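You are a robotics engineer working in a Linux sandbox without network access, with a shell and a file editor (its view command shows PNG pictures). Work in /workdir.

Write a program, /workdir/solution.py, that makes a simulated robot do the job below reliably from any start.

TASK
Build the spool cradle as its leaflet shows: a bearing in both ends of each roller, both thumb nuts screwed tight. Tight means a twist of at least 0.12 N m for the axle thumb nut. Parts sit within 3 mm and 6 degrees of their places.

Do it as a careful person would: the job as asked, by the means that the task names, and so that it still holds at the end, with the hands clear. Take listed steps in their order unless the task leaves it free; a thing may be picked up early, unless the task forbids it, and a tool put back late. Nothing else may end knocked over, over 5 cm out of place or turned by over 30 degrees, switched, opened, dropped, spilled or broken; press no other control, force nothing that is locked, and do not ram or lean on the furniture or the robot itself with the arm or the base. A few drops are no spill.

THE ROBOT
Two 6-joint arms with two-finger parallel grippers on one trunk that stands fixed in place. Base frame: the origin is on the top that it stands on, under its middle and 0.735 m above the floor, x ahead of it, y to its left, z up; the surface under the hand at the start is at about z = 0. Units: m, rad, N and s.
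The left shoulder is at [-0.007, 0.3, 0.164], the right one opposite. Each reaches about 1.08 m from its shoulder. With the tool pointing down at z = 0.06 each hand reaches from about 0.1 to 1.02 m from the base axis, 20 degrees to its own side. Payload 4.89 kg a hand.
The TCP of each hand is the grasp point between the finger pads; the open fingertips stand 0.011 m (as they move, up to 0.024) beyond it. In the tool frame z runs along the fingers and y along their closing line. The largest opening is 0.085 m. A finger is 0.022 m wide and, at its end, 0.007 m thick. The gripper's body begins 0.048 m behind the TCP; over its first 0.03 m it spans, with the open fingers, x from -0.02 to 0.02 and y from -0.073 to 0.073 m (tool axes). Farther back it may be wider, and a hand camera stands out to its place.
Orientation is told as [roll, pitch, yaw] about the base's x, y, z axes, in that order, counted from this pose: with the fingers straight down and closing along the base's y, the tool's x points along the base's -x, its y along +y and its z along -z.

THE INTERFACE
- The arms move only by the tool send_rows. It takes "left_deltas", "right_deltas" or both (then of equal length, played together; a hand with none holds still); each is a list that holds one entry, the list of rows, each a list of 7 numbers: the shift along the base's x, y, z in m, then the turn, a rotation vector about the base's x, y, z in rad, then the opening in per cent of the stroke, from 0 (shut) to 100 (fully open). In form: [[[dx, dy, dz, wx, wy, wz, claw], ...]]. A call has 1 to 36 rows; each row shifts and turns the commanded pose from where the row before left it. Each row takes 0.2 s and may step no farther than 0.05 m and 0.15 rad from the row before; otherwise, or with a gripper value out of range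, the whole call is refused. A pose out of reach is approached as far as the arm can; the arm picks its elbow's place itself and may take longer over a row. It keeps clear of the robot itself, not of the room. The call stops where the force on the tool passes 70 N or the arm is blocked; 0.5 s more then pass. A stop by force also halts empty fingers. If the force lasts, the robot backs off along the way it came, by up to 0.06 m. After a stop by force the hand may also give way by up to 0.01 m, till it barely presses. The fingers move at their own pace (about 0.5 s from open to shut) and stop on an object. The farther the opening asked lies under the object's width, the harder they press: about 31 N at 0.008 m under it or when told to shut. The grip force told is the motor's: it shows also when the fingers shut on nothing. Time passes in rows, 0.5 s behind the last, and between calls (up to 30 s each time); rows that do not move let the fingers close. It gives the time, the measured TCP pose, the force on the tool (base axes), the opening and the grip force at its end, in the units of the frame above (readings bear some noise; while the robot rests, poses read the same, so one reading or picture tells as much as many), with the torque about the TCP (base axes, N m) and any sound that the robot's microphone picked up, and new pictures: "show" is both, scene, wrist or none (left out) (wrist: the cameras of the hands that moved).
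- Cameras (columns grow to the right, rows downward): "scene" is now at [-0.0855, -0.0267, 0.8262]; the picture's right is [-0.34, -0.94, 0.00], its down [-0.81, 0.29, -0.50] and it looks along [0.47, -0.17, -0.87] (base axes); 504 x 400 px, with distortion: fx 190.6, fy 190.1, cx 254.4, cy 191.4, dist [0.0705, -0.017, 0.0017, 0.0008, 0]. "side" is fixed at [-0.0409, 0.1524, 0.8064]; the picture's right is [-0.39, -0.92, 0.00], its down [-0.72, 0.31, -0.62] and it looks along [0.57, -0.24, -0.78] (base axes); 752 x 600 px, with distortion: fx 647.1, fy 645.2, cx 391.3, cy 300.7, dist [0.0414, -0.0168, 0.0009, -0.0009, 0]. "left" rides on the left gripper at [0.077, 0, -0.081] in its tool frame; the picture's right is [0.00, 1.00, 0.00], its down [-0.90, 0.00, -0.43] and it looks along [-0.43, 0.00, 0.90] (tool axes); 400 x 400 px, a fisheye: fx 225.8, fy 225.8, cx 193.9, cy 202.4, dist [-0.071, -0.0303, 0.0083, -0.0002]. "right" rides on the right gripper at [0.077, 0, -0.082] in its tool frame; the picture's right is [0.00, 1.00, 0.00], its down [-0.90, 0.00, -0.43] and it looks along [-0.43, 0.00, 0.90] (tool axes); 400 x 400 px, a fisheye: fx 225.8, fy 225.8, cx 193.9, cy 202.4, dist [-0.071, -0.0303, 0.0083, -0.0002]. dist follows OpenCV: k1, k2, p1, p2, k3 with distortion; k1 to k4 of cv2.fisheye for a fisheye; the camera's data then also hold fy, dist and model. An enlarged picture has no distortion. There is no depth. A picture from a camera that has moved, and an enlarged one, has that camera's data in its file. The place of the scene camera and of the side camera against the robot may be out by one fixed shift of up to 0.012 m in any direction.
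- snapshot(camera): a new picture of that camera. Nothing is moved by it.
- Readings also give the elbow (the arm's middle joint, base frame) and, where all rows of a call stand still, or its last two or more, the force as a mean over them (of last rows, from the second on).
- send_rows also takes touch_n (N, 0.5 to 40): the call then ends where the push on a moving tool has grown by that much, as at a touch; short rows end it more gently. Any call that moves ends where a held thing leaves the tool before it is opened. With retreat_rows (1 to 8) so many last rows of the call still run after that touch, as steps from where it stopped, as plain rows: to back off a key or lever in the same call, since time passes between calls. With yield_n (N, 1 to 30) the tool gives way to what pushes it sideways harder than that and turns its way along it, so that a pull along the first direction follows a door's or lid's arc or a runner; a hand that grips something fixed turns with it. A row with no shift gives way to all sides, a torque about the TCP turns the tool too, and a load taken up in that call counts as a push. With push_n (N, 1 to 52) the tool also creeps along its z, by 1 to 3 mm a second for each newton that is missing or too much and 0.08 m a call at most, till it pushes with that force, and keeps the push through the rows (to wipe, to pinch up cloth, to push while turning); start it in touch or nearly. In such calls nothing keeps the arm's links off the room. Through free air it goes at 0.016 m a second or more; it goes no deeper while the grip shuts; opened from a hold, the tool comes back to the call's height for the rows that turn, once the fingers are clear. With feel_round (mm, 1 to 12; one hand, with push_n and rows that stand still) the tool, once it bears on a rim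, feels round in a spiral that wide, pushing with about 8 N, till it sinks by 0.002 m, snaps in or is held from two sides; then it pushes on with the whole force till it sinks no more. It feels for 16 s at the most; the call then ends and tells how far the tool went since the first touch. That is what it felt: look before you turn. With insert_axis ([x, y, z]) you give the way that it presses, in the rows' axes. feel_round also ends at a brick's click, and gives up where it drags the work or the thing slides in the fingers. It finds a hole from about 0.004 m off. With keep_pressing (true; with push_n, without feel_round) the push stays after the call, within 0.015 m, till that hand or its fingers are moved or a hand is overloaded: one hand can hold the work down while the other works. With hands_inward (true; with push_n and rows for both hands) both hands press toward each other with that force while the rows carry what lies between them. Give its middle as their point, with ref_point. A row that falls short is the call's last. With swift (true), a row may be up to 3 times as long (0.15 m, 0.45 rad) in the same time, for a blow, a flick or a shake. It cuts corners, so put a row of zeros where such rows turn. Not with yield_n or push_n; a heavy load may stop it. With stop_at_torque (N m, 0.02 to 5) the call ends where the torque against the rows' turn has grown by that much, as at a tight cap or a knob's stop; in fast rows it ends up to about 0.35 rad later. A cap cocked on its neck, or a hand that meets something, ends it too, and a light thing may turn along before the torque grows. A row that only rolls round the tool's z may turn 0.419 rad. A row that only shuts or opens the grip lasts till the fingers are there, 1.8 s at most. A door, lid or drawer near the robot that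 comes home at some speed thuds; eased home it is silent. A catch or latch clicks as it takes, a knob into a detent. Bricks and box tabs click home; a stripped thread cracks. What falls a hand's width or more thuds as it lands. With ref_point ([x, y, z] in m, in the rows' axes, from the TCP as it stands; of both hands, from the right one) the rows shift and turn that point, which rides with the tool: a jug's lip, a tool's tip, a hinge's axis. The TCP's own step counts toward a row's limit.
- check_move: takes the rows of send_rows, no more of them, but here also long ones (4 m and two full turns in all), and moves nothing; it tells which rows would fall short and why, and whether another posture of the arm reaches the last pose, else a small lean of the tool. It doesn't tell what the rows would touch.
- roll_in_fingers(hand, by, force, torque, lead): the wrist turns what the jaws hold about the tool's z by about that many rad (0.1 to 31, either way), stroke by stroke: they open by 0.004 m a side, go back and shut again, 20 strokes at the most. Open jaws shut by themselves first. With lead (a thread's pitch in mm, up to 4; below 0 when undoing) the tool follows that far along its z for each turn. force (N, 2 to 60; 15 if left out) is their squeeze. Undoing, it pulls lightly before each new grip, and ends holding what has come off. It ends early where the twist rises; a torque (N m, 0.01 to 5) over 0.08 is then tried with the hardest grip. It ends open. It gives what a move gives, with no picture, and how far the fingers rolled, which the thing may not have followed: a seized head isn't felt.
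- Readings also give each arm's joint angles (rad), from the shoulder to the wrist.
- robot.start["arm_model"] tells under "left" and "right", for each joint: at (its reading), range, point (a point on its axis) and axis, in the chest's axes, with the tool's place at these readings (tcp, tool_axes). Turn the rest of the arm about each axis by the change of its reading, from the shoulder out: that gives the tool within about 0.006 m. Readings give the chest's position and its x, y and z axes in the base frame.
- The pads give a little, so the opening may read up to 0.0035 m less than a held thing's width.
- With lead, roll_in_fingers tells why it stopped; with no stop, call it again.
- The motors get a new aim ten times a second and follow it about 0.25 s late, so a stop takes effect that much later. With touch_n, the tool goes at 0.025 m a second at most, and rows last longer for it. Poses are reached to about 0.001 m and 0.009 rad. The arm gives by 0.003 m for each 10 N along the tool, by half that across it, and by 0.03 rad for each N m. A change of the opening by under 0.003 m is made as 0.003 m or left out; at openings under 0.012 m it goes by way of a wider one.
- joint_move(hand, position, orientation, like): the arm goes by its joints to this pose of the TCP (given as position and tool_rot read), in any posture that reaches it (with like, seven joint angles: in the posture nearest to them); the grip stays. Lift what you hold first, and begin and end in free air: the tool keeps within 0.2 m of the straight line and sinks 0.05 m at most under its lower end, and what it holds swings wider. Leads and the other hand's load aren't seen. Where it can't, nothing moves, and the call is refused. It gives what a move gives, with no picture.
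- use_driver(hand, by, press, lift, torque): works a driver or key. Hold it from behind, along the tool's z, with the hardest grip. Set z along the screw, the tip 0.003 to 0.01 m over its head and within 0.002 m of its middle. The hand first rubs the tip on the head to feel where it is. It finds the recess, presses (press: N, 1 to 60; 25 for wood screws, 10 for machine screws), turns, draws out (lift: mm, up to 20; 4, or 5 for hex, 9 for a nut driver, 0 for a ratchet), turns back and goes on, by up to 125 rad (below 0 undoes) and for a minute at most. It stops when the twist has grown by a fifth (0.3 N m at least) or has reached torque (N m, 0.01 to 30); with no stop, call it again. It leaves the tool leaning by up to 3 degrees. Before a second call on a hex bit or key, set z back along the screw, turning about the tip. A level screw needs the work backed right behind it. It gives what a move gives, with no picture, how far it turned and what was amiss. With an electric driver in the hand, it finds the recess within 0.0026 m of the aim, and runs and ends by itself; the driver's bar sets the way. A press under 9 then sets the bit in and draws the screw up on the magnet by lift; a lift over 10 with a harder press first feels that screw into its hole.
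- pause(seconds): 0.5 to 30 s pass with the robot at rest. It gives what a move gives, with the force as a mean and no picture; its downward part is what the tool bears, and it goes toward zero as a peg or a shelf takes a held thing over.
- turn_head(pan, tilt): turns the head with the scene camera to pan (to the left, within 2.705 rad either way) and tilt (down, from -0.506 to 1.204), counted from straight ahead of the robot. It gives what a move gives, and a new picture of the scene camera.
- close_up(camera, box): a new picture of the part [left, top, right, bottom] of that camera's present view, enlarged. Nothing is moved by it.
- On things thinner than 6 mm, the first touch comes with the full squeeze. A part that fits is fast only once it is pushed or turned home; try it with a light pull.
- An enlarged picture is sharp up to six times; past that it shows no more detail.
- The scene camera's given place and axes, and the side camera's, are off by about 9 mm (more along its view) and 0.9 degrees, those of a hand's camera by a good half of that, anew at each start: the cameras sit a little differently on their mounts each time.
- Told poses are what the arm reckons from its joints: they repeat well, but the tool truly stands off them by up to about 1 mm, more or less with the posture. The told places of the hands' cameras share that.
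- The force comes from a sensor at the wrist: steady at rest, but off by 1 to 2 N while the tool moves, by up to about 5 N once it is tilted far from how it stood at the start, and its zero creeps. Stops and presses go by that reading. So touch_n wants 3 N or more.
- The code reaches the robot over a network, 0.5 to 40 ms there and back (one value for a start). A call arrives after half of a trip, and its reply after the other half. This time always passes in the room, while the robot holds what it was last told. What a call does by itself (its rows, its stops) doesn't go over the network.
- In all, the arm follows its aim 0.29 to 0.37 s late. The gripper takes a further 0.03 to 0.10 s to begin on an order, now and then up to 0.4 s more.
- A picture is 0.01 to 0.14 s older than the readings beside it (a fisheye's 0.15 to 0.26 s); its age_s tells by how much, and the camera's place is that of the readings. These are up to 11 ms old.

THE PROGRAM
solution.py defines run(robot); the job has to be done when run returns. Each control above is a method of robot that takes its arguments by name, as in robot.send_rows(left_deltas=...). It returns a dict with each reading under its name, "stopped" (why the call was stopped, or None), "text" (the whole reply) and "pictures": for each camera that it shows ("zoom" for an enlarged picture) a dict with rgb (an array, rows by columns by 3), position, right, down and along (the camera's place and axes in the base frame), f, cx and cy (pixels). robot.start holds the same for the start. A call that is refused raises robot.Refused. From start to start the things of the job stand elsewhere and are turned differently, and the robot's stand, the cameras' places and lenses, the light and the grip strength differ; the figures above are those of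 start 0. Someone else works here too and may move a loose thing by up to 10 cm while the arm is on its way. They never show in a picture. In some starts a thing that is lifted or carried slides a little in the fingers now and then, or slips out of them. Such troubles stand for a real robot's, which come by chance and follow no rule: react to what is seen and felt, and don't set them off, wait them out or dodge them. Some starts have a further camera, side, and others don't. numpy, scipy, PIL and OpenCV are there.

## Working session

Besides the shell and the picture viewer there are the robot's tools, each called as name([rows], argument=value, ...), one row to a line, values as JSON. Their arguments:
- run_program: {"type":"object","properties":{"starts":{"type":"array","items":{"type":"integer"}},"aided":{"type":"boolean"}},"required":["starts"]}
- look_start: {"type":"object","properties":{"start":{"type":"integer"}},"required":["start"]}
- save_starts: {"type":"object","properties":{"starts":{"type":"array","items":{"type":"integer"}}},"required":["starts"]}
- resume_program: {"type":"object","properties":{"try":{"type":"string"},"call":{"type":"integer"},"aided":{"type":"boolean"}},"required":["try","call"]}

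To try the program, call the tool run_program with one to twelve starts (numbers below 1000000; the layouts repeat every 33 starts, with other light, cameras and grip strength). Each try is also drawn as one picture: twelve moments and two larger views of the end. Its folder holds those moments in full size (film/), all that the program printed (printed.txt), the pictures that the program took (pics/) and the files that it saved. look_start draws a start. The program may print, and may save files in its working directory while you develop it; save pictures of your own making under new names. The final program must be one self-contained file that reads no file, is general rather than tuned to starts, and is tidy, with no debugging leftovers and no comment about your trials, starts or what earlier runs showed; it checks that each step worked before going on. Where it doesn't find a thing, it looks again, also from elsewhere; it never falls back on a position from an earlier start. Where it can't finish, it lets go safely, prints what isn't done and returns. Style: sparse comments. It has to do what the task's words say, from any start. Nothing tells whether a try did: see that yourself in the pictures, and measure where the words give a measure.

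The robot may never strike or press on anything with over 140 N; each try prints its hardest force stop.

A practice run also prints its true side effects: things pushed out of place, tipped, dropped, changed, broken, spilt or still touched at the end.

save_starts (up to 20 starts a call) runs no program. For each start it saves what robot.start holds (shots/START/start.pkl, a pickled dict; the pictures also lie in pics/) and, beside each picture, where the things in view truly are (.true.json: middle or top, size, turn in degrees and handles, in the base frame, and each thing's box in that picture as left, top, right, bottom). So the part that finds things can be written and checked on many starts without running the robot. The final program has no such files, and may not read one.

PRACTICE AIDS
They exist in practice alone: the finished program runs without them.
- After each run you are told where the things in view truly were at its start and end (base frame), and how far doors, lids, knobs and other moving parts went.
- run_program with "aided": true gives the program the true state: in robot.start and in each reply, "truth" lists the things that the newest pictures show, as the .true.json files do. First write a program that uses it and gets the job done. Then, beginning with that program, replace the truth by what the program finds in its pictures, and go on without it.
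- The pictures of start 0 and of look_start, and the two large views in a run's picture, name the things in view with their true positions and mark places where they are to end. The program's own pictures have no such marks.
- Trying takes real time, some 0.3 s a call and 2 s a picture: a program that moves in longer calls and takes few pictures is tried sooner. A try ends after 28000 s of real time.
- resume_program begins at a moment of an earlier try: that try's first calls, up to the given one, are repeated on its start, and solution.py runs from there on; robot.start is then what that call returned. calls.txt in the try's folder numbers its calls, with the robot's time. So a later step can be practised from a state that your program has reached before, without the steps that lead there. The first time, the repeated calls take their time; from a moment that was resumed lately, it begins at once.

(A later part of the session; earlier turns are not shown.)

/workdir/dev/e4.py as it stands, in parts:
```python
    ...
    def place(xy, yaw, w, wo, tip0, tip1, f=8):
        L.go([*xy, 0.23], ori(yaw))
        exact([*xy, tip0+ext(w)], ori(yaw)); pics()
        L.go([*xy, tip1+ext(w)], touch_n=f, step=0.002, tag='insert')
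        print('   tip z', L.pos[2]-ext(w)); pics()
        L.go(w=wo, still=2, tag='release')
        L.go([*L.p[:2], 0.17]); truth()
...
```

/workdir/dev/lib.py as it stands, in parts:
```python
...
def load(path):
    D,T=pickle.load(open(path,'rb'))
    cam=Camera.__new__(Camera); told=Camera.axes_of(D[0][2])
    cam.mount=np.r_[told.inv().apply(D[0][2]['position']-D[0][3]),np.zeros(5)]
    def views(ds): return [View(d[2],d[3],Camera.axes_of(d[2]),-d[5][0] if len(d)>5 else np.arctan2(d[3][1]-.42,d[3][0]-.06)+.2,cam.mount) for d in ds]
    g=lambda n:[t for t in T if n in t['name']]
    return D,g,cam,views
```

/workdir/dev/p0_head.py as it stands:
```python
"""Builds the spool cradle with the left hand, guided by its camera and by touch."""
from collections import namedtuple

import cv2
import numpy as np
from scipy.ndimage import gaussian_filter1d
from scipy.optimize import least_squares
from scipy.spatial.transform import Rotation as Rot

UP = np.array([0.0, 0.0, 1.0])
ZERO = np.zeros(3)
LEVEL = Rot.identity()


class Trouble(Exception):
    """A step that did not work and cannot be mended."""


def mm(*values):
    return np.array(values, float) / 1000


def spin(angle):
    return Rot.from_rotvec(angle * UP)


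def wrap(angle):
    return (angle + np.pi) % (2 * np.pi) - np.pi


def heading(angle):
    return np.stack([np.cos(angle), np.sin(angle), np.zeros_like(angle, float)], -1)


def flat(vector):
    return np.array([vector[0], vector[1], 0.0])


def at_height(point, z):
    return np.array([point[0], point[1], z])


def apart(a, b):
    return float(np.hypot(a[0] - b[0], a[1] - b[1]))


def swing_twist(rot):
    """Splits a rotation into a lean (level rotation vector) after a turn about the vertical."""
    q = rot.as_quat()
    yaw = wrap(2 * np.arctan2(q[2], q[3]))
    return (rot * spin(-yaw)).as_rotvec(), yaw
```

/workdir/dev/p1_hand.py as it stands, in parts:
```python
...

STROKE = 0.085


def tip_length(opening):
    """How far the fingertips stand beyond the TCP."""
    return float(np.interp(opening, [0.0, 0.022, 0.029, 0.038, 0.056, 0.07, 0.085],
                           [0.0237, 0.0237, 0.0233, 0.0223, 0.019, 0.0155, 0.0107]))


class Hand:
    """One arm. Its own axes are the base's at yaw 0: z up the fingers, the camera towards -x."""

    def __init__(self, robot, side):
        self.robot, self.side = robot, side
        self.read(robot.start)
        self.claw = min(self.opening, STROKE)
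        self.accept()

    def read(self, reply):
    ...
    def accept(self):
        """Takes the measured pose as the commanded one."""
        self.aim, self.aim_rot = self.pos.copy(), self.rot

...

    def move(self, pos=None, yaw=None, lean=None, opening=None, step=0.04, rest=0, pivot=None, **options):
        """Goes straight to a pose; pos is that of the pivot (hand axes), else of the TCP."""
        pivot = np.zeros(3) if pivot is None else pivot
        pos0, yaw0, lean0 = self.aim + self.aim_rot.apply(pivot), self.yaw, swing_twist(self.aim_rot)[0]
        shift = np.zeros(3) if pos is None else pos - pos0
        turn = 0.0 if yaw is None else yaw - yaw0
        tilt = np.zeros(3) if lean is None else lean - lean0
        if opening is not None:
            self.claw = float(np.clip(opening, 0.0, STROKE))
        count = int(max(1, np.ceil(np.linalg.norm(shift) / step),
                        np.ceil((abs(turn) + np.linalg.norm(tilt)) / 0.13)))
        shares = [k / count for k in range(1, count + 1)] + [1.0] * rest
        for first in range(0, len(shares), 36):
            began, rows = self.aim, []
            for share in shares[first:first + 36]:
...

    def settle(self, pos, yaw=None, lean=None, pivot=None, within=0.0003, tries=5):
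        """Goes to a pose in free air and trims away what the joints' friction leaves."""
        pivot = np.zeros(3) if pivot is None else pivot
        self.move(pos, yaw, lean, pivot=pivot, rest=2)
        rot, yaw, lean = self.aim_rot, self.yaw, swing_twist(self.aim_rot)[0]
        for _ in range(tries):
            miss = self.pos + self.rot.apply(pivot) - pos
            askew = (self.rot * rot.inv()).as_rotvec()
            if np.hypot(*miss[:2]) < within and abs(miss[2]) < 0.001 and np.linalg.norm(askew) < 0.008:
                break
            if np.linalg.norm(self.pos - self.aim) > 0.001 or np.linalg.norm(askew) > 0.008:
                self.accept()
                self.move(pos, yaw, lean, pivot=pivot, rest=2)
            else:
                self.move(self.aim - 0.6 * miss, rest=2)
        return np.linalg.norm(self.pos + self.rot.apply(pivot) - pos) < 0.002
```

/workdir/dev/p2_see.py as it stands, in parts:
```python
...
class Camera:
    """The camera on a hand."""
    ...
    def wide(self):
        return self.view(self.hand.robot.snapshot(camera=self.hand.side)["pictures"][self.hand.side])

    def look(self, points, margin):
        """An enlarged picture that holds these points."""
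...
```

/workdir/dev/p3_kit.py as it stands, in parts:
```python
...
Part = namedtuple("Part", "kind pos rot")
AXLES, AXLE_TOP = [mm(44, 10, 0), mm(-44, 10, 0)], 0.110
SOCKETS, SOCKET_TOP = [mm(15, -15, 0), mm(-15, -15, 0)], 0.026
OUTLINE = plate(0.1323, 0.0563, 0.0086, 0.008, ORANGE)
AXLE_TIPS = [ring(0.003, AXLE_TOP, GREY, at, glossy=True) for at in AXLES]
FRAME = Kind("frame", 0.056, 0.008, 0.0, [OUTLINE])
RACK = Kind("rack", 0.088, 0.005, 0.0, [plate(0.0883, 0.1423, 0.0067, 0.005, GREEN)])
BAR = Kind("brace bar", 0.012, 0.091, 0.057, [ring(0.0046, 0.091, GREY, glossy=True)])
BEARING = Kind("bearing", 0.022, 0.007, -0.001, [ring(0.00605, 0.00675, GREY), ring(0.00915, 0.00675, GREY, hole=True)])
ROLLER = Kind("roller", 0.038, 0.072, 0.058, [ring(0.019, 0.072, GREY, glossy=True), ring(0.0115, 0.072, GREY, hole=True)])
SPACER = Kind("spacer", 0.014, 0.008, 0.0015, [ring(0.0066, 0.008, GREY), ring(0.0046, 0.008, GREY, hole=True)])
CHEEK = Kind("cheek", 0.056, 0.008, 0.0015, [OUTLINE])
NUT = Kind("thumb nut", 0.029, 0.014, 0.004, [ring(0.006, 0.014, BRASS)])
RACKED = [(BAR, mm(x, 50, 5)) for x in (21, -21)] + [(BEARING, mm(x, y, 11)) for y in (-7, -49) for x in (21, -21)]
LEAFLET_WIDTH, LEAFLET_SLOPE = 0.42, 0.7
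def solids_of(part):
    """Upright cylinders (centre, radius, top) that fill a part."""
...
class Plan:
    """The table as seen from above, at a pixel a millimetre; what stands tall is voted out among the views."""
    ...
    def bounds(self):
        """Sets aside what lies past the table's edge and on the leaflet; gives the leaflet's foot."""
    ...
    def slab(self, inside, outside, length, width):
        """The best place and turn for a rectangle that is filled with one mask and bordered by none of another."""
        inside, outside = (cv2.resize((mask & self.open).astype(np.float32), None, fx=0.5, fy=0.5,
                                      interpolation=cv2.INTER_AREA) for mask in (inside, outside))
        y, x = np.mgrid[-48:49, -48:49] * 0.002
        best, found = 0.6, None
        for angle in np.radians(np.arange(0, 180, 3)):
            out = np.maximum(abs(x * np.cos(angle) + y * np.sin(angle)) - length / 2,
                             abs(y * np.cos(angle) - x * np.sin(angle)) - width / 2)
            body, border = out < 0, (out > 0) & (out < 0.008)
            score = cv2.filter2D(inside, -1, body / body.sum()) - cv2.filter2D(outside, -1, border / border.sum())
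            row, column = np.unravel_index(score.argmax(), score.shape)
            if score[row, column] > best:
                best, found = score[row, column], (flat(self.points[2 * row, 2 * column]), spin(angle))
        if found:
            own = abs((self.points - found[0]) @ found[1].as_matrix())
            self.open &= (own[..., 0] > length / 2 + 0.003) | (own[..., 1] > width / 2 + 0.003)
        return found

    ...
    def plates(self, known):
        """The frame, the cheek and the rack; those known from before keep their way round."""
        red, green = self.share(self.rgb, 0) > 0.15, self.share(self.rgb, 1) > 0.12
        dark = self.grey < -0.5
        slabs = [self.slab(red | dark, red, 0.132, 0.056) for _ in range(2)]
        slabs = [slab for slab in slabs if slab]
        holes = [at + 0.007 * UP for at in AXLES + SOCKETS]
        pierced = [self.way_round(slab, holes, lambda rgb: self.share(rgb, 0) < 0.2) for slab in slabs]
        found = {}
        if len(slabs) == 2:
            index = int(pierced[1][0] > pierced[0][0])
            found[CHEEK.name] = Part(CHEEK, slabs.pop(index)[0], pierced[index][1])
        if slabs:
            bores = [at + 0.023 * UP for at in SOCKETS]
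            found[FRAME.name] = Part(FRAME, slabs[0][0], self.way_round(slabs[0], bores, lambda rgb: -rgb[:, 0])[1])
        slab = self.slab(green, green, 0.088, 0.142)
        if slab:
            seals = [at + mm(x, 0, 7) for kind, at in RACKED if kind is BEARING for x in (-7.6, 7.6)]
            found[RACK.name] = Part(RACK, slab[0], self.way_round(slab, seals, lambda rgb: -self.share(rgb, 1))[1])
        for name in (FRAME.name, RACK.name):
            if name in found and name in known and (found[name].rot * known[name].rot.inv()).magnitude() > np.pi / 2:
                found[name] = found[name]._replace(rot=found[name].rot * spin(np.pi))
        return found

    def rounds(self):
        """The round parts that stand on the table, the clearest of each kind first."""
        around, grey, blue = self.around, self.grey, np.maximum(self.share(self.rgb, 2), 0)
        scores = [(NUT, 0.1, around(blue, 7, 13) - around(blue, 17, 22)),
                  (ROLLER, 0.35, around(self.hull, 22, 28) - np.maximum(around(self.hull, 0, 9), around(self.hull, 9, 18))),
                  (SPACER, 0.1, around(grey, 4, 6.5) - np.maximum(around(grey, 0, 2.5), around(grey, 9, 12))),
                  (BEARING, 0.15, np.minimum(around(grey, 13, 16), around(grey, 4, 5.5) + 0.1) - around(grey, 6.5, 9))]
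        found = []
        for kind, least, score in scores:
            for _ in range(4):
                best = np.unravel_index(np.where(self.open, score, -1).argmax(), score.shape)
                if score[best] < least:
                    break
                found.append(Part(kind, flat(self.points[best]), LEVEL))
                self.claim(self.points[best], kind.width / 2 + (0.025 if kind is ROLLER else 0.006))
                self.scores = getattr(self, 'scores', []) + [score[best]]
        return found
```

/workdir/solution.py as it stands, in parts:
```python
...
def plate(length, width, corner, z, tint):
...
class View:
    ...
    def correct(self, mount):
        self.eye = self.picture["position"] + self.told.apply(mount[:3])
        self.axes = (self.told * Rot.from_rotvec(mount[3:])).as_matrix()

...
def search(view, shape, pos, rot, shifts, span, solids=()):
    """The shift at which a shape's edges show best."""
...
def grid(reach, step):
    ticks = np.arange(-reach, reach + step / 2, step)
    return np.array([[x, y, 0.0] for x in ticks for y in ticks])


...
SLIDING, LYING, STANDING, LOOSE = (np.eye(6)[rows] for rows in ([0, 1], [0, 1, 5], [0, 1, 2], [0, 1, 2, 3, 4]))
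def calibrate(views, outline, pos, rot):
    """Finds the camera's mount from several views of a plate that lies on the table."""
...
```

```bash
cd /workdir/dev; python3 - <<'E'
s=open('p3_kit.py').read()
s=s.replace("self.slab(red | dark, red, 0.132, 0.056)","self.slab(np.maximum(red, 0.5 * dark), red, 0.132, 0.056)")
s=s.replace("(mask & self.open)","(mask * self.open)")
s=s.replace("                self.scores = getattr(self, 'scores', []) + [score[best]]\n","")
s=s.replace("(ROLLER, 0.35,","(ROLLER, 0.4,").replace("(SPACER, 0.1,","(SPACER, 0.15,")
open('p3_kit.py','w').write(s)
s=open('p0_head.py').read()
s=s.replace('''class Trouble(Exception):
    """A step that did not work and cannot be mended."""
''','''class Mishap(Exception):
    """Something did not go as meant."""
''')
open('p0_head.py','w').write(s)
s=open('p1_hand.py').read()
s=s.replace('''class Hand:''','''def skin(opening):
    """Points on the hand's outside, in its own axes."""
    half, tip = 500 * opening, -1000 * tip_length(opening)
    boxes = [(-11, 11, half, half + 8, tip, tip + 12), (-11, 11, half, half + 14, tip + 12, tip + 36),
             (-20, 20, half, half + 28, tip + 36, 30), (-20, 20, half, 65 + half / 5, 30, 80),
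             (-20, 20, 0, half, 48, 80), (-38, 38, 0, 38, 80, 140), (-95, -38, 0, 16, 68, 100),
             (28, 52, 0, 20, 63, 100), (-50, 50, 0, 50, 140, 260)]
    points = []
    for box in boxes:
        step = 5 if box[4] < 70 else 15
        ticks = [np.linspace(low, high, int((high - low) / step) + 2) for low, high in np.reshape(box, (3, 2))]
        block = np.stack(np.meshgrid(*ticks, indexing="ij"), -1)
        points += [face.reshape(-1, 3) for face in (block[0], block[-1], block[:, -1], block[:, :, 0])]
    points = np.vstack(points) / 1000
    return np.vstack([points, points * [1, -1, 1]])


class Hand:''')
s=s.replace('''        self.read(robot.start)
''','''        self.shoulder = np.add(robot.start["chest position"], robot.start["arm_model"][side]["point"][0])
        self.read(robot.start)
''')
s=s.replace('''    def move(self, pos=None''','''    def ceiling(self, point):
        """How high the TCP can stand over a point with the fingers down."""
        span = np.sqrt(apart(point, self.shoulder) ** 2 - 0.133 ** 2) - 0.1
        return self.shoulder[2] - 0.242 + np.sqrt(max(0.81 ** 2 - span ** 2, 0))

    def inward(self, point, height):
        """The nearest place to a point at which the TCP can stand this high."""
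        while self.ceiling(point) < height:
            point = point + 0.005 * flat(self.shoulder - point)
        return at_height(point, height)

    def yaws(self, point, every=np.pi / 12):
        """Yaws that the wrist can be wound to over a point."""
        middle = np.arctan2(*(point - self.shoulder)[1::-1]) + np.arcsin(0.133 / apart(point, self.shoulder))
        return np.arange(middle - 2.85, middle + 2.85, every)

    def move(self, pos=None''')
s=s.replace('''    def settle(self''','''    def go(self, pos, yaw=None, lean=None, **options):
        """A move that has to arrive."""
        if not self.move(pos, yaw, lean, **options) or np.linalg.norm(self.pos - self.aim) > 0.004:
            self.accept()
            raise Mishap("the hand did not get through (%s)" % (self.stopped or "out of reach"))

    def travel(self, pos, yaw, height):
        """Goes up, across at this height and down, with the fingers downward."""
        height = max(height, min(pos[2], self.ceiling(pos)))
        if self.aim[2] < height - 0.001 and (apart(pos, self.aim) > 0.01 or abs(yaw - self.yaw) > 0.1):
            self.go(at_height(self.aim, max(self.aim[2], min(height, self.ceiling(self.aim)))))
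            if self.aim[2] < height - 0.001:
                self.go(self.inward(self.aim, height))
        over, pos = self.inward(pos, height), at_height(pos, min(pos[2], self.ceiling(pos)))
        self.go(over, yaw, ZERO, rest=2 * (np.linalg.norm(pos - over) < 0.001))
        if np.linalg.norm(pos - over) >= 0.001:
            if apart(pos, over) > 0.001:
                self.go(at_height(pos, self.ceiling(pos)))
            self.go(pos, rest=2)

    def point(self, pivot):
        return self.pos + self.rot.apply(pivot)

    def settle(self''')
s=s.replace("self.move(pos, yaw, lean, pivot=pivot, rest=2)\n        rot,","self.go(pos, yaw, lean, pivot=pivot, rest=2)\n        rot,")
s=s.replace("miss = self.pos + self.rot.apply(pivot) - pos","miss = self.point(pivot) - pos")
s=s.replace("        return np.linalg.norm(self.pos + self.rot.apply(pivot) - pos) < 0.002\n","")
s=s.replace("pivot=None, **options","pivot=ZERO, **options").replace("pivot=None, within","pivot=ZERO, within").replace("        pivot = np.zeros(3) if pivot is None else pivot\n","")
s=s.replace("np.zeros(3) if pos is None","ZERO if pos is None").replace("np.zeros(3) if lean is None","ZERO if lean is None")
s=s.rstrip('\n')+'''

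    def lower(self, z, force, pivot=ZERO):
        """Goes down until the pivot is at this height or meets that force; gives the height reached."""
        self.move(self.aim + (z - self.point(pivot)[2]) * UP, step=0.004, rest=2, touch_n=force)
        return self.point(pivot)[2]

    def press(self, spot, force, pivot):
        """Pushes the pivot down on a spot until it yields no more under this force; gives the height reached."""
        free, height = self.force[2], self.point(pivot)[2]
        for _ in range(60):
            here, borne = self.point(pivot), self.force[2] - free
            spare = force - borne
            if spare < 3 and here[2] > height - 0.0004 or here[2] < spot[2] - 0.004:
                break
            height = here[2]
            way = max(height - spot[2] - 0.002, 0) * (spare > 15) + max(spare, 0) / STIFFNESS * 0.9
            self.move(self.aim + 0.7 * flat(spot - here) * (apart(spot, here) > 0.0007), rest=1)
            self.move(self.aim - min(way, 0.03) * UP, step=0.003, rest=2, touch_n=float(np.clip(spare, 4, 25)))
        height = self.point(pivot)[2]
        self.move(at_height(self.aim, self.pos[2] + 0.003), step=0.005)
        return height


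'''
s=s.replace("STROKE = 0.085\n","STROKE = 0.085\nSTIFFNESS = 3000\n")
open('p1_hand.py','w').write(s)
E
cat > p4_job.py <<'E'
# ---------------------------------------------------------------- the job

CLEAR = 0.128
SURVEY = [mm(x, y, 250) for x, y in ((580, -50), (400, -50), (220, -50), (220, -210), (400, -210), (580, -210))]
SIDEWAYS = -np.pi / 2


class Builder:
    def __init__(self, robot):
        self.robot = robot
        self.hand = Hand(robot, "left")
        self.camera = Camera(self.hand)
        self.plates, self.loose, self.leaflet = {}, [], None
        self.racked = list(RACKED)
        self.built = []
        self.held = None

    # ------------------------------------------------ knowing where things are

    @property
    def frame(self):
        return self.plates[FRAME.name]

    def on_frame(self, at):
        return self.frame.pos + self.frame.rot.apply(at)

    def cradle(self):
        mounted = [Part(kind, self.on_frame(at), self.frame.rot) for kind, at in self.built]
        return [solid for part in [self.frame] + mounted for solid in solids_of(part)]

    def parts(self):
        """The parts that wait to be fitted."""
        rack, cheek = self.plates.get(RACK.name), self.plates.get(CHEEK.name)
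        racked = [Part(kind, rack.pos + rack.rot.apply(at), LEVEL) for kind, at in self.racked] if rack else []
        return racked + self.loose + [cheek] * bool(cheek)

    def obstacles(self, but=None):
        parts = [part for part in self.parts() if but is None or apart(part.pos, but) > 0.006]
        parts += [self.plates[RACK.name]] if RACK.name in self.plates else []
        return self.cradle() + [solid for part in parts for solid in solids_of(part)]

    def clearance(self, points, solids):
        """How far points of the hand stay from the things on and around the table."""
        gaps = [points[:, 0].min() - 0.09, 0.82 - points[points[:, 2] < 0.2, 0].max(initial=0)]
        for centre, radius, top in solids:
            gaps.append(np.maximum(np.hypot(*(points - centre).T[:2]) - radius, points[:, 2] - top).min())
        if self.leaflet:
            x, y, z = self.leaflet[1].inv().apply(points - flat(self.leaflet[0])).T
            gaps.append(np.maximum(0.8 * (y + LEAFLET_SLOPE * z), abs(x) - LEAFLET_WIDTH / 2).min() - 0.005)
        return min(gaps)

    def roomiest(self, pos, yaws, opening, solids):
        """The yaw at which the hand has the most room, and that room."""
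        points = skin(opening)
        solids = [solid for solid in solids if apart(solid[0], pos) < 0.15]
        rooms = np.array([self.clearance(pos + spin(yaw).apply(points), solids) for yaw in yaws])
        best = np.argmax(np.minimum(rooms, 0.015) - 0.001 * abs(np.subtract(yaws, SIDEWAYS)))
        return yaws[best], rooms[best]

    def survey(self, views=None):
        if views is None:
            views = []
            for pos in SURVEY:
                self.hand.travel(pos, SIDEWAYS, pos[2])
                views.append(self.camera.wide())
        for view in views:
            view.correct(self.camera.mount)
        plan = Plan(views)
        self.leaflet = plan.bounds() or self.leaflet
        plates = plan.plates(self.plates)
        if FRAME.name not in plates:
            raise Mishap("the frame is not to be seen")
        self.plates, self.loose = plates, plan.rounds()
        return views

    def start(self):
        """Puts the other arm out of the way, finds the parts and calibrates the camera on the frame."""
        other = Hand(self.robot, "right")
        other.go(at_height(other.pos, 0.42))
        other.go(mm(480, -140, 860), lean=np.array([0, -1.3, 0]))
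        surveyed, views = self.survey(), []
        corners = [self.on_frame(mm(x, y, 8)) for x in (-66, 66) for y in (-28, 28)]
        for yaw, z, out in ((-3, 0.16, 0.03), (-1, 0.16, 0.03), (1, 0.16, 0.03), (1, 0.27, 0.03), (-1, 0.27, 0.03),
                            (-3, 0.27, 0.03), (-3, 0.2, 0.09), (-3, 0.2, -0.02)):
            self.hand.travel(self.frame.pos + z * UP + out * heading(yaw), yaw, 0.16)
            views.append(self.camera.look(corners, 0.025))
        if self.camera.calibrate(views, OUTLINE, *self.frame[1:]).support <= 0.5:
            raise Mishap("the camera could not be calibrated on the frame")
        self.survey(surveyed)

    def see_frame(self, yaw, height):
        """Measures the cradle afresh from above."""
        self.hand.travel(self.frame.pos + 0.055 * heading(yaw) + height * UP, yaw, height)
        shape = [OUTLINE] + AXLE_TIPS
        for kind, at in self.built:
            shape += [edge._replace(points=edge.points + at) for edge in kind.shape]
        spots = [self.on_frame(mm(x, y, 8)) for x in (-66, 66) for y in (-28, 28)]
        view = self.camera.look(spots + [self.on_frame(at + AXLE_TOP * UP) for at in AXLES], 0.012)
        _, pos, rot = self.frame
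        solids = self.cradle()
        pos = pos + search(view, shape, pos, rot, grid(0.007, 0.001), 0.001, solids)
        found = fit([view], shape, pos, rot, LYING, (0.003, 0.0015, 0.0007, 0.0005), solids)
        if found.support < 0.4:
            raise Mishap("the frame is not where it was")
        self.plates[FRAME.name] = Part(FRAME, found.pos, found.rot)

    def see(self, part, reach):
        """Measures a part that stands about where it is thought to."""
        kind, pos, rot = part
        points = np.vstack([edge.points for edge in kind.shape])[::6]
        view = self.camera.look(pos + rot.apply(points), reach + 0.003)
        span = 0.0012 if kind in (CHEEK, RACK) else 0.0006
        pos = pos + search(view, kind.shape, pos, rot, grid(reach, span), span)
        if kind in (CHEEK, RACK):
            found = fit([view], kind.shape, pos, rot, LYING, (0.004, 0.002, 0.0007, 0.0005))
        else:
            found = fit([view], kind.shape, pos, rot, SLIDING)
        return Part(kind, found.pos, found.rot) if found.support > 0.45 else None

    def see_held(self):
        """Measures how the part sits in the fingers."""
        hand, (kind, at, turn) = self.hand, self.held
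        if abs(hand.opening - kind.width) > 0.005:
            raise Mishap("the %s is not in the fingers" % kind.name)
        pos, rot = hand.point(at), hand.rot * turn
        points = np.vstack([edge.points for edge in kind.shape])[::6]
        view = self.camera.look(pos + rot.apply(points), 0.008)
        found = fit([view], kind.shape, pos, rot, STANDING)
        self.held = Part(kind, hand.rot.inv().apply(found.pos - hand.pos), hand.rot.inv() * found.rot)

    # ------------------------------------------------ handling

    def pick(self, kind):
        hand = self.hand
        choice = [part for part in self.parts() if part.kind is kind]
        if not choice:
            raise Mishap("no %s is to be seen" % kind.name)
        part = choice[0]
        opening = kind.width + 0.012
        depth = max(part.pos[2] + kind.hold, 0.0015) + tip_length(kind.width)
        yaws = hand.yaws(part.pos)
        if kind is CHEEK:
            yaws = self.square(part, part.pos)
            turn = wrap(swing_twist(self.frame.rot * part.rot.inv())[1])
            ends = hand.yaws(self.frame.pos)[[0, -1]] + [-0.1, 0.1]
            yaws = [yaw for yaw in yaws if any(ends[0] < yaw + turn + k * 2 * np.pi < ends[1] for k in (-1, 0, 1))]
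        yaw, room = self.roomiest(at_height(part.pos, depth), yaws, opening, self.obstacles(but=part.pos))
        hover = CLEAR + tip_length(opening)
        hand.travel(at_height(part.pos, hover), yaw, hover)
        seen = self.see(part, 0.006)
        if seen is None:
            raise Mishap("the %s is not where it was" % kind.name)
        if kind is CHEEK:
            yaw += wrap(swing_twist(seen.rot * part.rot.inv())[1])
        hand.move(at_height(seen.pos, hand.aim[2]), yaw, opening=opening, rest=1)
        top = seen.pos[2] + kind.height + tip_length(opening) + 0.004
        hand.go(at_height(seen.pos, min(top + 0.02, hand.aim[2])), step=0.02)
        if hand.lower(depth, 5) > depth + 0.002:
            raise Mishap("the fingers met something beside the %s" % kind.name)
        seen = self.see(seen, 0.004)
        if seen is None:
            raise Mishap("the %s is not between the fingers" % kind.name)
        hand.settle(at_height(seen.pos, depth), within=0.0005)
        hand.move(opening=max(kind.width - 0.012, 0), rest=2)
        at = hand.rot.inv().apply(seen.pos - hand.pos) * [1, 0, 1]
        self.held = Part(kind, at, spin(wrap(swing_twist(seen.rot)[1] - yaw)))
        self.forget(part)
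        self.see_held()

    def forget(self, part):
        if part.kind is CHEEK:
            del self.plates[CHEEK.name]
        elif part.pos[2] > 0.002:
            rack = self.plates[RACK.name]
            self.racked = [(kind, at) for kind, at in self.racked if apart(rack.pos + rack.rot.apply(at), part.pos) > 0.01]
        else:
            self.loose = [other for other in self.loose if other is not part]

    def square(self, plate, point):
        """The yaws at which the fingers close across a plate's width."""
        low, high = self.hand.yaws(point)[[0, -1]] + [-0.1, 0.1]
        return [yaw for yaw in swing_twist(plate.rot)[1] + np.pi * np.arange(-2, 3) if low < yaw < high]

    def offer(self, seat, entry):
        """Brings the held part just over its place."""
        hand, (kind, at, turn) = self.hand, self.held
        spot = self.on_frame(seat)
        if kind is CHEEK:
            yaw = min(self.square(self.frame, spot), key=lambda yaw: (spin(yaw) * turn * self.frame.rot.inv()).magnitude())
        else:
            end = spot[2] if kind is not BEARING else entry - 0.015
            solids = [solid for solid in self.obstacles() if apart(solid[0], spot) > 0.003]
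            yaw, room = self.roomiest(at_height(spot, end - at[2]), hand.yaws(spot), kind.width + 0.008, solids)
        height = CLEAR + max(-at[2], tip_length(kind.width))
        self.see_frame(yaw, height)
        hand.travel(at_height(self.on_frame(seat), height), yaw, height)
        hand.go(at_height(hand.aim, entry + 0.004 - at[2]), step=0.02, rest=2)
        self.see_held()
        if kind is CHEEK:
            yaw += wrap(swing_twist(self.frame.rot * self.held.rot.inv())[1] - yaw)
        hand.settle(at_height(self.on_frame(seat), entry + 0.003), yaw, pivot=self.held.pos)

    def let_go(self):
        self.hand.move(opening=self.held.kind.width + 0.008, rest=2)
        self.held = None

    def rise(self, tips=CLEAR):
        hand = self.hand
        hand.go(at_height(hand.aim, tips + tip_length(hand.opening)), step=0.02)

    def set_in(self, kind, seat, entry):
        self.pick(kind)
        self.offer(seat, entry)
        reached = self.hand.lower(seat[2] - 0.003, 8, self.held.pos)
        if reached > seat[2] + 0.002:
            raise Mishap("the %s stuck at %.1f" % (kind.name, reached * 1000))
        self.hand.move(at_height(self.hand.aim, self.hand.pos[2] + 0.0003))
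        self.let_go()
        self.built.append((kind, seat))
        self.rise()

    def push_on(self, seat):
        hand = self.hand
        self.pick(BEARING)
        self.offer(seat, AXLE_TOP)
        reached = hand.lower(AXLE_TOP - 0.012, 13, self.held.pos)
        if reached > AXLE_TOP - 0.001:
            raise Mishap("the bearing stuck at %.1f" % (reached * 1000))
        hand.move(at_height(hand.aim, hand.pos[2] + 0.0003))
        self.let_go()
        self.rise(AXLE_TOP + 0.012)
        tip = -tip_length(0.013) * UP
        spot = self.on_frame(seat)
        hand.move(opening=0.013, rest=2)
        hand.settle(at_height(spot, AXLE_TOP + 0.01), pivot=tip, within=0.0005)
        top = seat[2] + BEARING.height
        if top > 0.08:
            reached = hand.press(at_height(spot, top), 50, tip)
        else:
            hand.press(at_height(spot, 0.09), 50, tip)
            yaw, lean, corner = self.leaning(at_height(spot, top))
            self.rise()
            hand.go(None, yaw)
            hand.settle(at_height(spot, CLEAR), yaw, lean, pivot=corner, within=0.0005)
            reached = hand.press(at_height(spot, top), 50, corner)
        self.built.append((BEARING, seat))
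        self.rise()
        if abs(reached - top) > 0.0025:
            raise Mishap("the bearing stopped at %.1f" % (reached * 1000))

    def leaning(self, spot):
        """A leaning pose in which the fingertips' corners reach down an axle that is longer than the fingers."""
        hand, points, options = self.hand, skin(0.013), []
        solids = [solid for solid in self.obstacles() if 0.003 < apart(solid[0], spot) < 0.25 and solid[2] > 0.012]
        for yaw in hand.yaws(spot):
            for side in (1, -1):
                lean = 0.6 * side * heading(yaw + np.pi / 2)
                corner = np.array([0.01 * side, 0, -tip_length(0.013)])
                rot = Rot.from_rotvec(lean) * spin(yaw)
                room = self.clearance(spot + rot.apply(points - corner), solids)
                wrist = spot + rot.apply(0.242 * UP - corner)
                if hand.ceiling(wrist) > wrist[2] - 0.1:
                    options.append((min(room, 0.015) + 0.003 * heading(yaw)[1] * side, yaw, lean, corner))
        return max(options, key=lambda option: option[0])[1:]

    def screw_on(self, seat):
        hand = self.hand
        self.pick(NUT)
        self.offer(seat, AXLE_TOP)
        reached = hand.lower(AXLE_TOP - 0.006, 5, self.held.pos)
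        for _ in range(4):
            hand.read(self.robot.roll_in_fingers(hand="left", by=25, force=20, torque=0.2, lead=1.25))
            hand.accept()
            if self.held.pos[2] + hand.pos[2] < seat[2] + 0.001:
                break
        self.held = None
        self.built.append((NUT, seat))
        self.rise()

    def build(self):
        self.start()
        for at in SOCKETS:
            self.set_in(BAR, at + 0.008 * UP, SOCKET_TOP)
        for at in AXLES:
            self.push_on(at + 0.011 * UP)
        for at in AXLES:
            self.set_in(ROLLER, at + 0.011 * UP, AXLE_TOP)
        for at in AXLES:
            self.push_on(at + 0.076 * UP)
        for at in AXLES:
            self.set_in(SPACER, at + 0.083 * UP, AXLE_TOP)
        self.set_in(CHEEK, 0.091 * UP, AXLE_TOP)
        for at in AXLES:
            self.screw_on(at + 0.099 * UP)


def run(robot):
    try:
        Builder(robot).build()
    except Mishap as why:
        print("Not done:", why)
E
cat > p9_debug.py <<'E'


# ======== debugging
import pickle, sys, traceback, functools
np.set_printoptions(precision=1, suppress=True, linewidth=200)
LOG = open('log.txt', 'w'); REC = []; STATE = {'calls': 0, 'truth': {}}
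def log(*a): print('[%d]' % STATE['calls'], *a, file=LOG, flush=True)
def short(v):
    if isinstance(v, Kind): return v.name
    if isinstance(v, (Part, Fit)): return '(' + ' '.join(short(x) for x in v) + ')'
    if isinstance(v, Rot): l, y = swing_twist(v); return 'lean%s yaw%.1f' % (np.degrees(l[:2]), np.degrees(y))
    if isinstance(v, np.ndarray): return str(v * 1e3) if v.size < 9 else '..'
    if isinstance(v, float): return '%.4f' % v
    if isinstance(v, (list, tuple)): return '[' + ', '.join(short(x) for x in v) + ']' if len(v) < 5 else '[%d]' % len(v)
    return str(v)[:60]
def traced(owner, name, after=None, enter=False):
    f = getattr(owner, name)
    @functools.wraps(f)
    def g(self, *a, **k):
        if enter: log('>>', name, *map(short, a))
        r = f(self, *a, **k)
        if not enter or after: log('  ', name, *map(short, a), '->', short(r), after(self) if after else '')
        return r
    setattr(owner, name, g)
_fit = fit
def fit(views, shape, pos, rot, free, *a, **k):
    r = _fit(views, shape, pos, rot, free, *a, **k)
    who = sys._getframe(1).f_code.co_name
    v = views[0]
    if who != 'calibrate':
        log('     fit', len(REC), who, 'moved', (r.pos - pos) * 1e3, np.degrees((r.rot * rot.inv()).as_rotvec()), 'support %.2f' % r.support)
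        REC.append(dict(who=who, view=(v.picture, v.tcp, v.told, v.bearing, STATE['builder'].camera.mount), shape=[tuple(e) for e in shape], before=(pos, rot), after=tuple(r), solids=a[1] if len(a) > 1 else k.get('solids', ()), call=STATE['calls'], hand=(STATE['builder'].hand.pos, STATE['builder'].hand.rot)))
    return r
hs = lambda h: 'pos %s aim %s F %s T %s open %.1f %s' % (h.pos * 1e3, h.aim * 1e3, h.force, h.torque * 1e3, h.opening * 1e3, h.stopped or '')
for n in ('lower', 'press', 'settle'): traced(Hand, n, hs)
for n, after in (('roomiest', None), ('see', None), ('leaning', None), ('see_held', lambda b: short(b.held) + ' open %.1f' % (b.hand.opening * 1e3)), ('see_frame', lambda b: short(b.frame)),
                 ('survey', lambda b: ' '.join(short(p) for p in list(b.plates.values())) + ' '.join('%s%s' % (p.kind.name, p.pos[:2] * 1e3) for p in b.loose))):
    if hasattr(Builder, n): traced(Builder, n, after)
for n in ('set_in', 'push_on', 'screw_on', 'recover', 'tighten', 'put_down'):
    if hasattr(Builder, n): traced(Builder, n, enter=True)
traced(Camera, 'calibrate', lambda c: c.mount * 1e3)
_survey = Builder.survey
def survey(self, views=None):
    r = _survey(self, views)
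    REC.append(dict(who='survey', views=[(v.picture, v.tcp, v.told, v.bearing, self.camera.mount) for v in r], truth=dict(STATE['truth'])))
    return r
Builder.survey = survey
_init = Builder.__init__
def init(self, robot): STATE['builder'] = self; _init(self, robot)
Builder.__init__ = init
_mi = Mishap.__init__
def mi(self, *a): log('!!', *a); _mi(self, *a)
Mishap.__init__ = mi
class Spy:
    def __init__(self, robot): self._r = robot
    def __getattr__(self, n):
        f = getattr(self._r, n)
        if n in ('start', 'Refused'): return f
        def g(**k):
            r = f(**k); STATE['calls'] += 1
            for t in r.get('truth', []): STATE['truth'][(t['name'], tuple(t['centre']))] = t
            extra = [l for l in r['text'].split('\n') if not l.startswith(('left_', 'right_', 'chest', 'head', 'time'))]
            if n in ('roll_in_fingers', 'pause') or (n == 'send_rows' and any('touch' not in l for l in extra)): log('     @', n, {a: b for a, b in k.items() if 'deltas' not in a}, extra, r['left_position'], r['left_ft_force'], r['left_wrist_torque'], r['left_opening'])
            return r
        return g
_run = run
def run(robot):
    try: _run(Spy(robot))
    except Exception: log(traceback.format_exc()); print(traceback.format_exc()[-600:])
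    for r in REC:
        for v in r.get('views', [r.get('view')]): v[0].pop('truth', None)
    pickle.dump(REC, open('rec.pkl', 'wb'))
E
cat > mk.sh <<'E'
cd /workdir; if [ "$1" = final ]; then cat dev/p[0-8]_*.py > solution.py; else cat dev/p[0-9]_*.py > solution.py; fi; python3 -m py_compile solution.py; wc -l solution.py
E
python3 - <<'E'
import pickle
d=pickle.load(open('/workdir/shots/1/start.pkl','rb')); print([k for k in d if k!='pictures'])
E
sh mk.sh
```

```text
['stopped', 'text', 'time', 'left_position', 'left_tool_rot', 'left_ft_force', 'left_wrist_torque', 'left_opening', 'left_gripper_force', 'left_joint angles', 'left_elbow', 'right_position', 'right_tool_rot', 'right_ft_force', 'right_wrist_torque', 'right_opening', 'right_gripper_force', 'right_joint angles', 'right_elbow', 'chest position', 'chest axes', 'head pan, tilt', 'arm_model']
964 solution.py
```

run_program(starts=[1], aided=true)

```text
start 1: the program ran to its end; ended at 116 s after 82 calls; force stops 0; side effects: cr brace0 is still touched; picture: runs/012_start1/film.png
truly, at the start (base frame, m): cradle frame middle [0.456, -0.16, 0.055], turned -135.0 degrees; sealed roller bearing middle [0.656, 0.012, 0.015], turned 168.0 degrees; sealed roller bearing middle [0.615, 0.021, 0.015], turned 168.0 degrees; sealed roller bearing middle [0.647, -0.029, 0.015], turned 168.0 degrees; sealed roller bearing middle [0.606, -0.02, 0.015], turned 168.0 degrees; flanged roller middle [0.333, -0.108, 0.036], turned -117.0 degrees; axle spacer middle [0.567, -0.17, 0.004], turned -30.0 degrees; brace bar middle [0.635, -0.083, 0.051], turned 168.0 degrees; flanged roller middle [0.312, -0.028, 0.036], turned 169.0 degrees; axle spacer middle [0.167, -0.181, 0.004], turned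 98.0 degrees; brace bar middle [0.594, -0.075, 0.051], turned 168.0 degrees; cradle cheek middle [0.436, -0.027, 0.004], turned -173.0 degrees; axle thumb nut middle [0.179, -0.058, 0.007], turned 76.0 degrees; axle thumb nut middle [0.253, -0.206, 0.007], turned 168.0 degrees; spool cradle leaflet middle [0.404, -0.403, 0.133], turned 164.0 degrees; bearing rack middle [0.625, -0.031, 0.011], turned 168.0 degrees
truly, at the end (base frame, m): cradle frame middle [0.457, -0.159, 0.055], turned -135.0 degrees; sealed roller bearing middle [0.656, 0.012, 0.015], turned 168.0 degrees; sealed roller bearing middle [0.615, 0.021, 0.015], turned 168.0 degrees; sealed roller bearing middle [0.647, -0.029, 0.015], turned 168.0 degrees; sealed roller bearing middle [0.606, -0.02, 0.015], turned 168.0 degrees; flanged roller middle [0.333, -0.108, 0.036], turned -117.0 degrees; axle spacer middle [0.567, -0.17, 0.004], turned -30.0 degrees; brace bar middle [0.461, -0.136, 0.072], turned 112.0 degrees; flanged roller middle [0.312, -0.028, 0.036], turned 169.0 degrees; axle spacer middle [0.167, -0.181, 0.004], turned 98.0 degrees; brace bar middle [0.436, -0.159, 0.054], turned 83.0 degrees; cradle cheek middle [0.436, -0.027, 0.004], turned -173.0 degrees; axle thumb nut middle [0.179, -0.058, 0.007], turned 76.0 degrees; axle thumb nut middle [0.253, -0.206, 0.007], turned 168.0 degrees; bearing rack middle [0.625, -0.031, 0.011], turned 168.0 degrees; spool cradle leaflet middle [0.404, -0.403, 0.133], turned 164.0 degrees
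Not done: the brace bar stuck at 24.4
```

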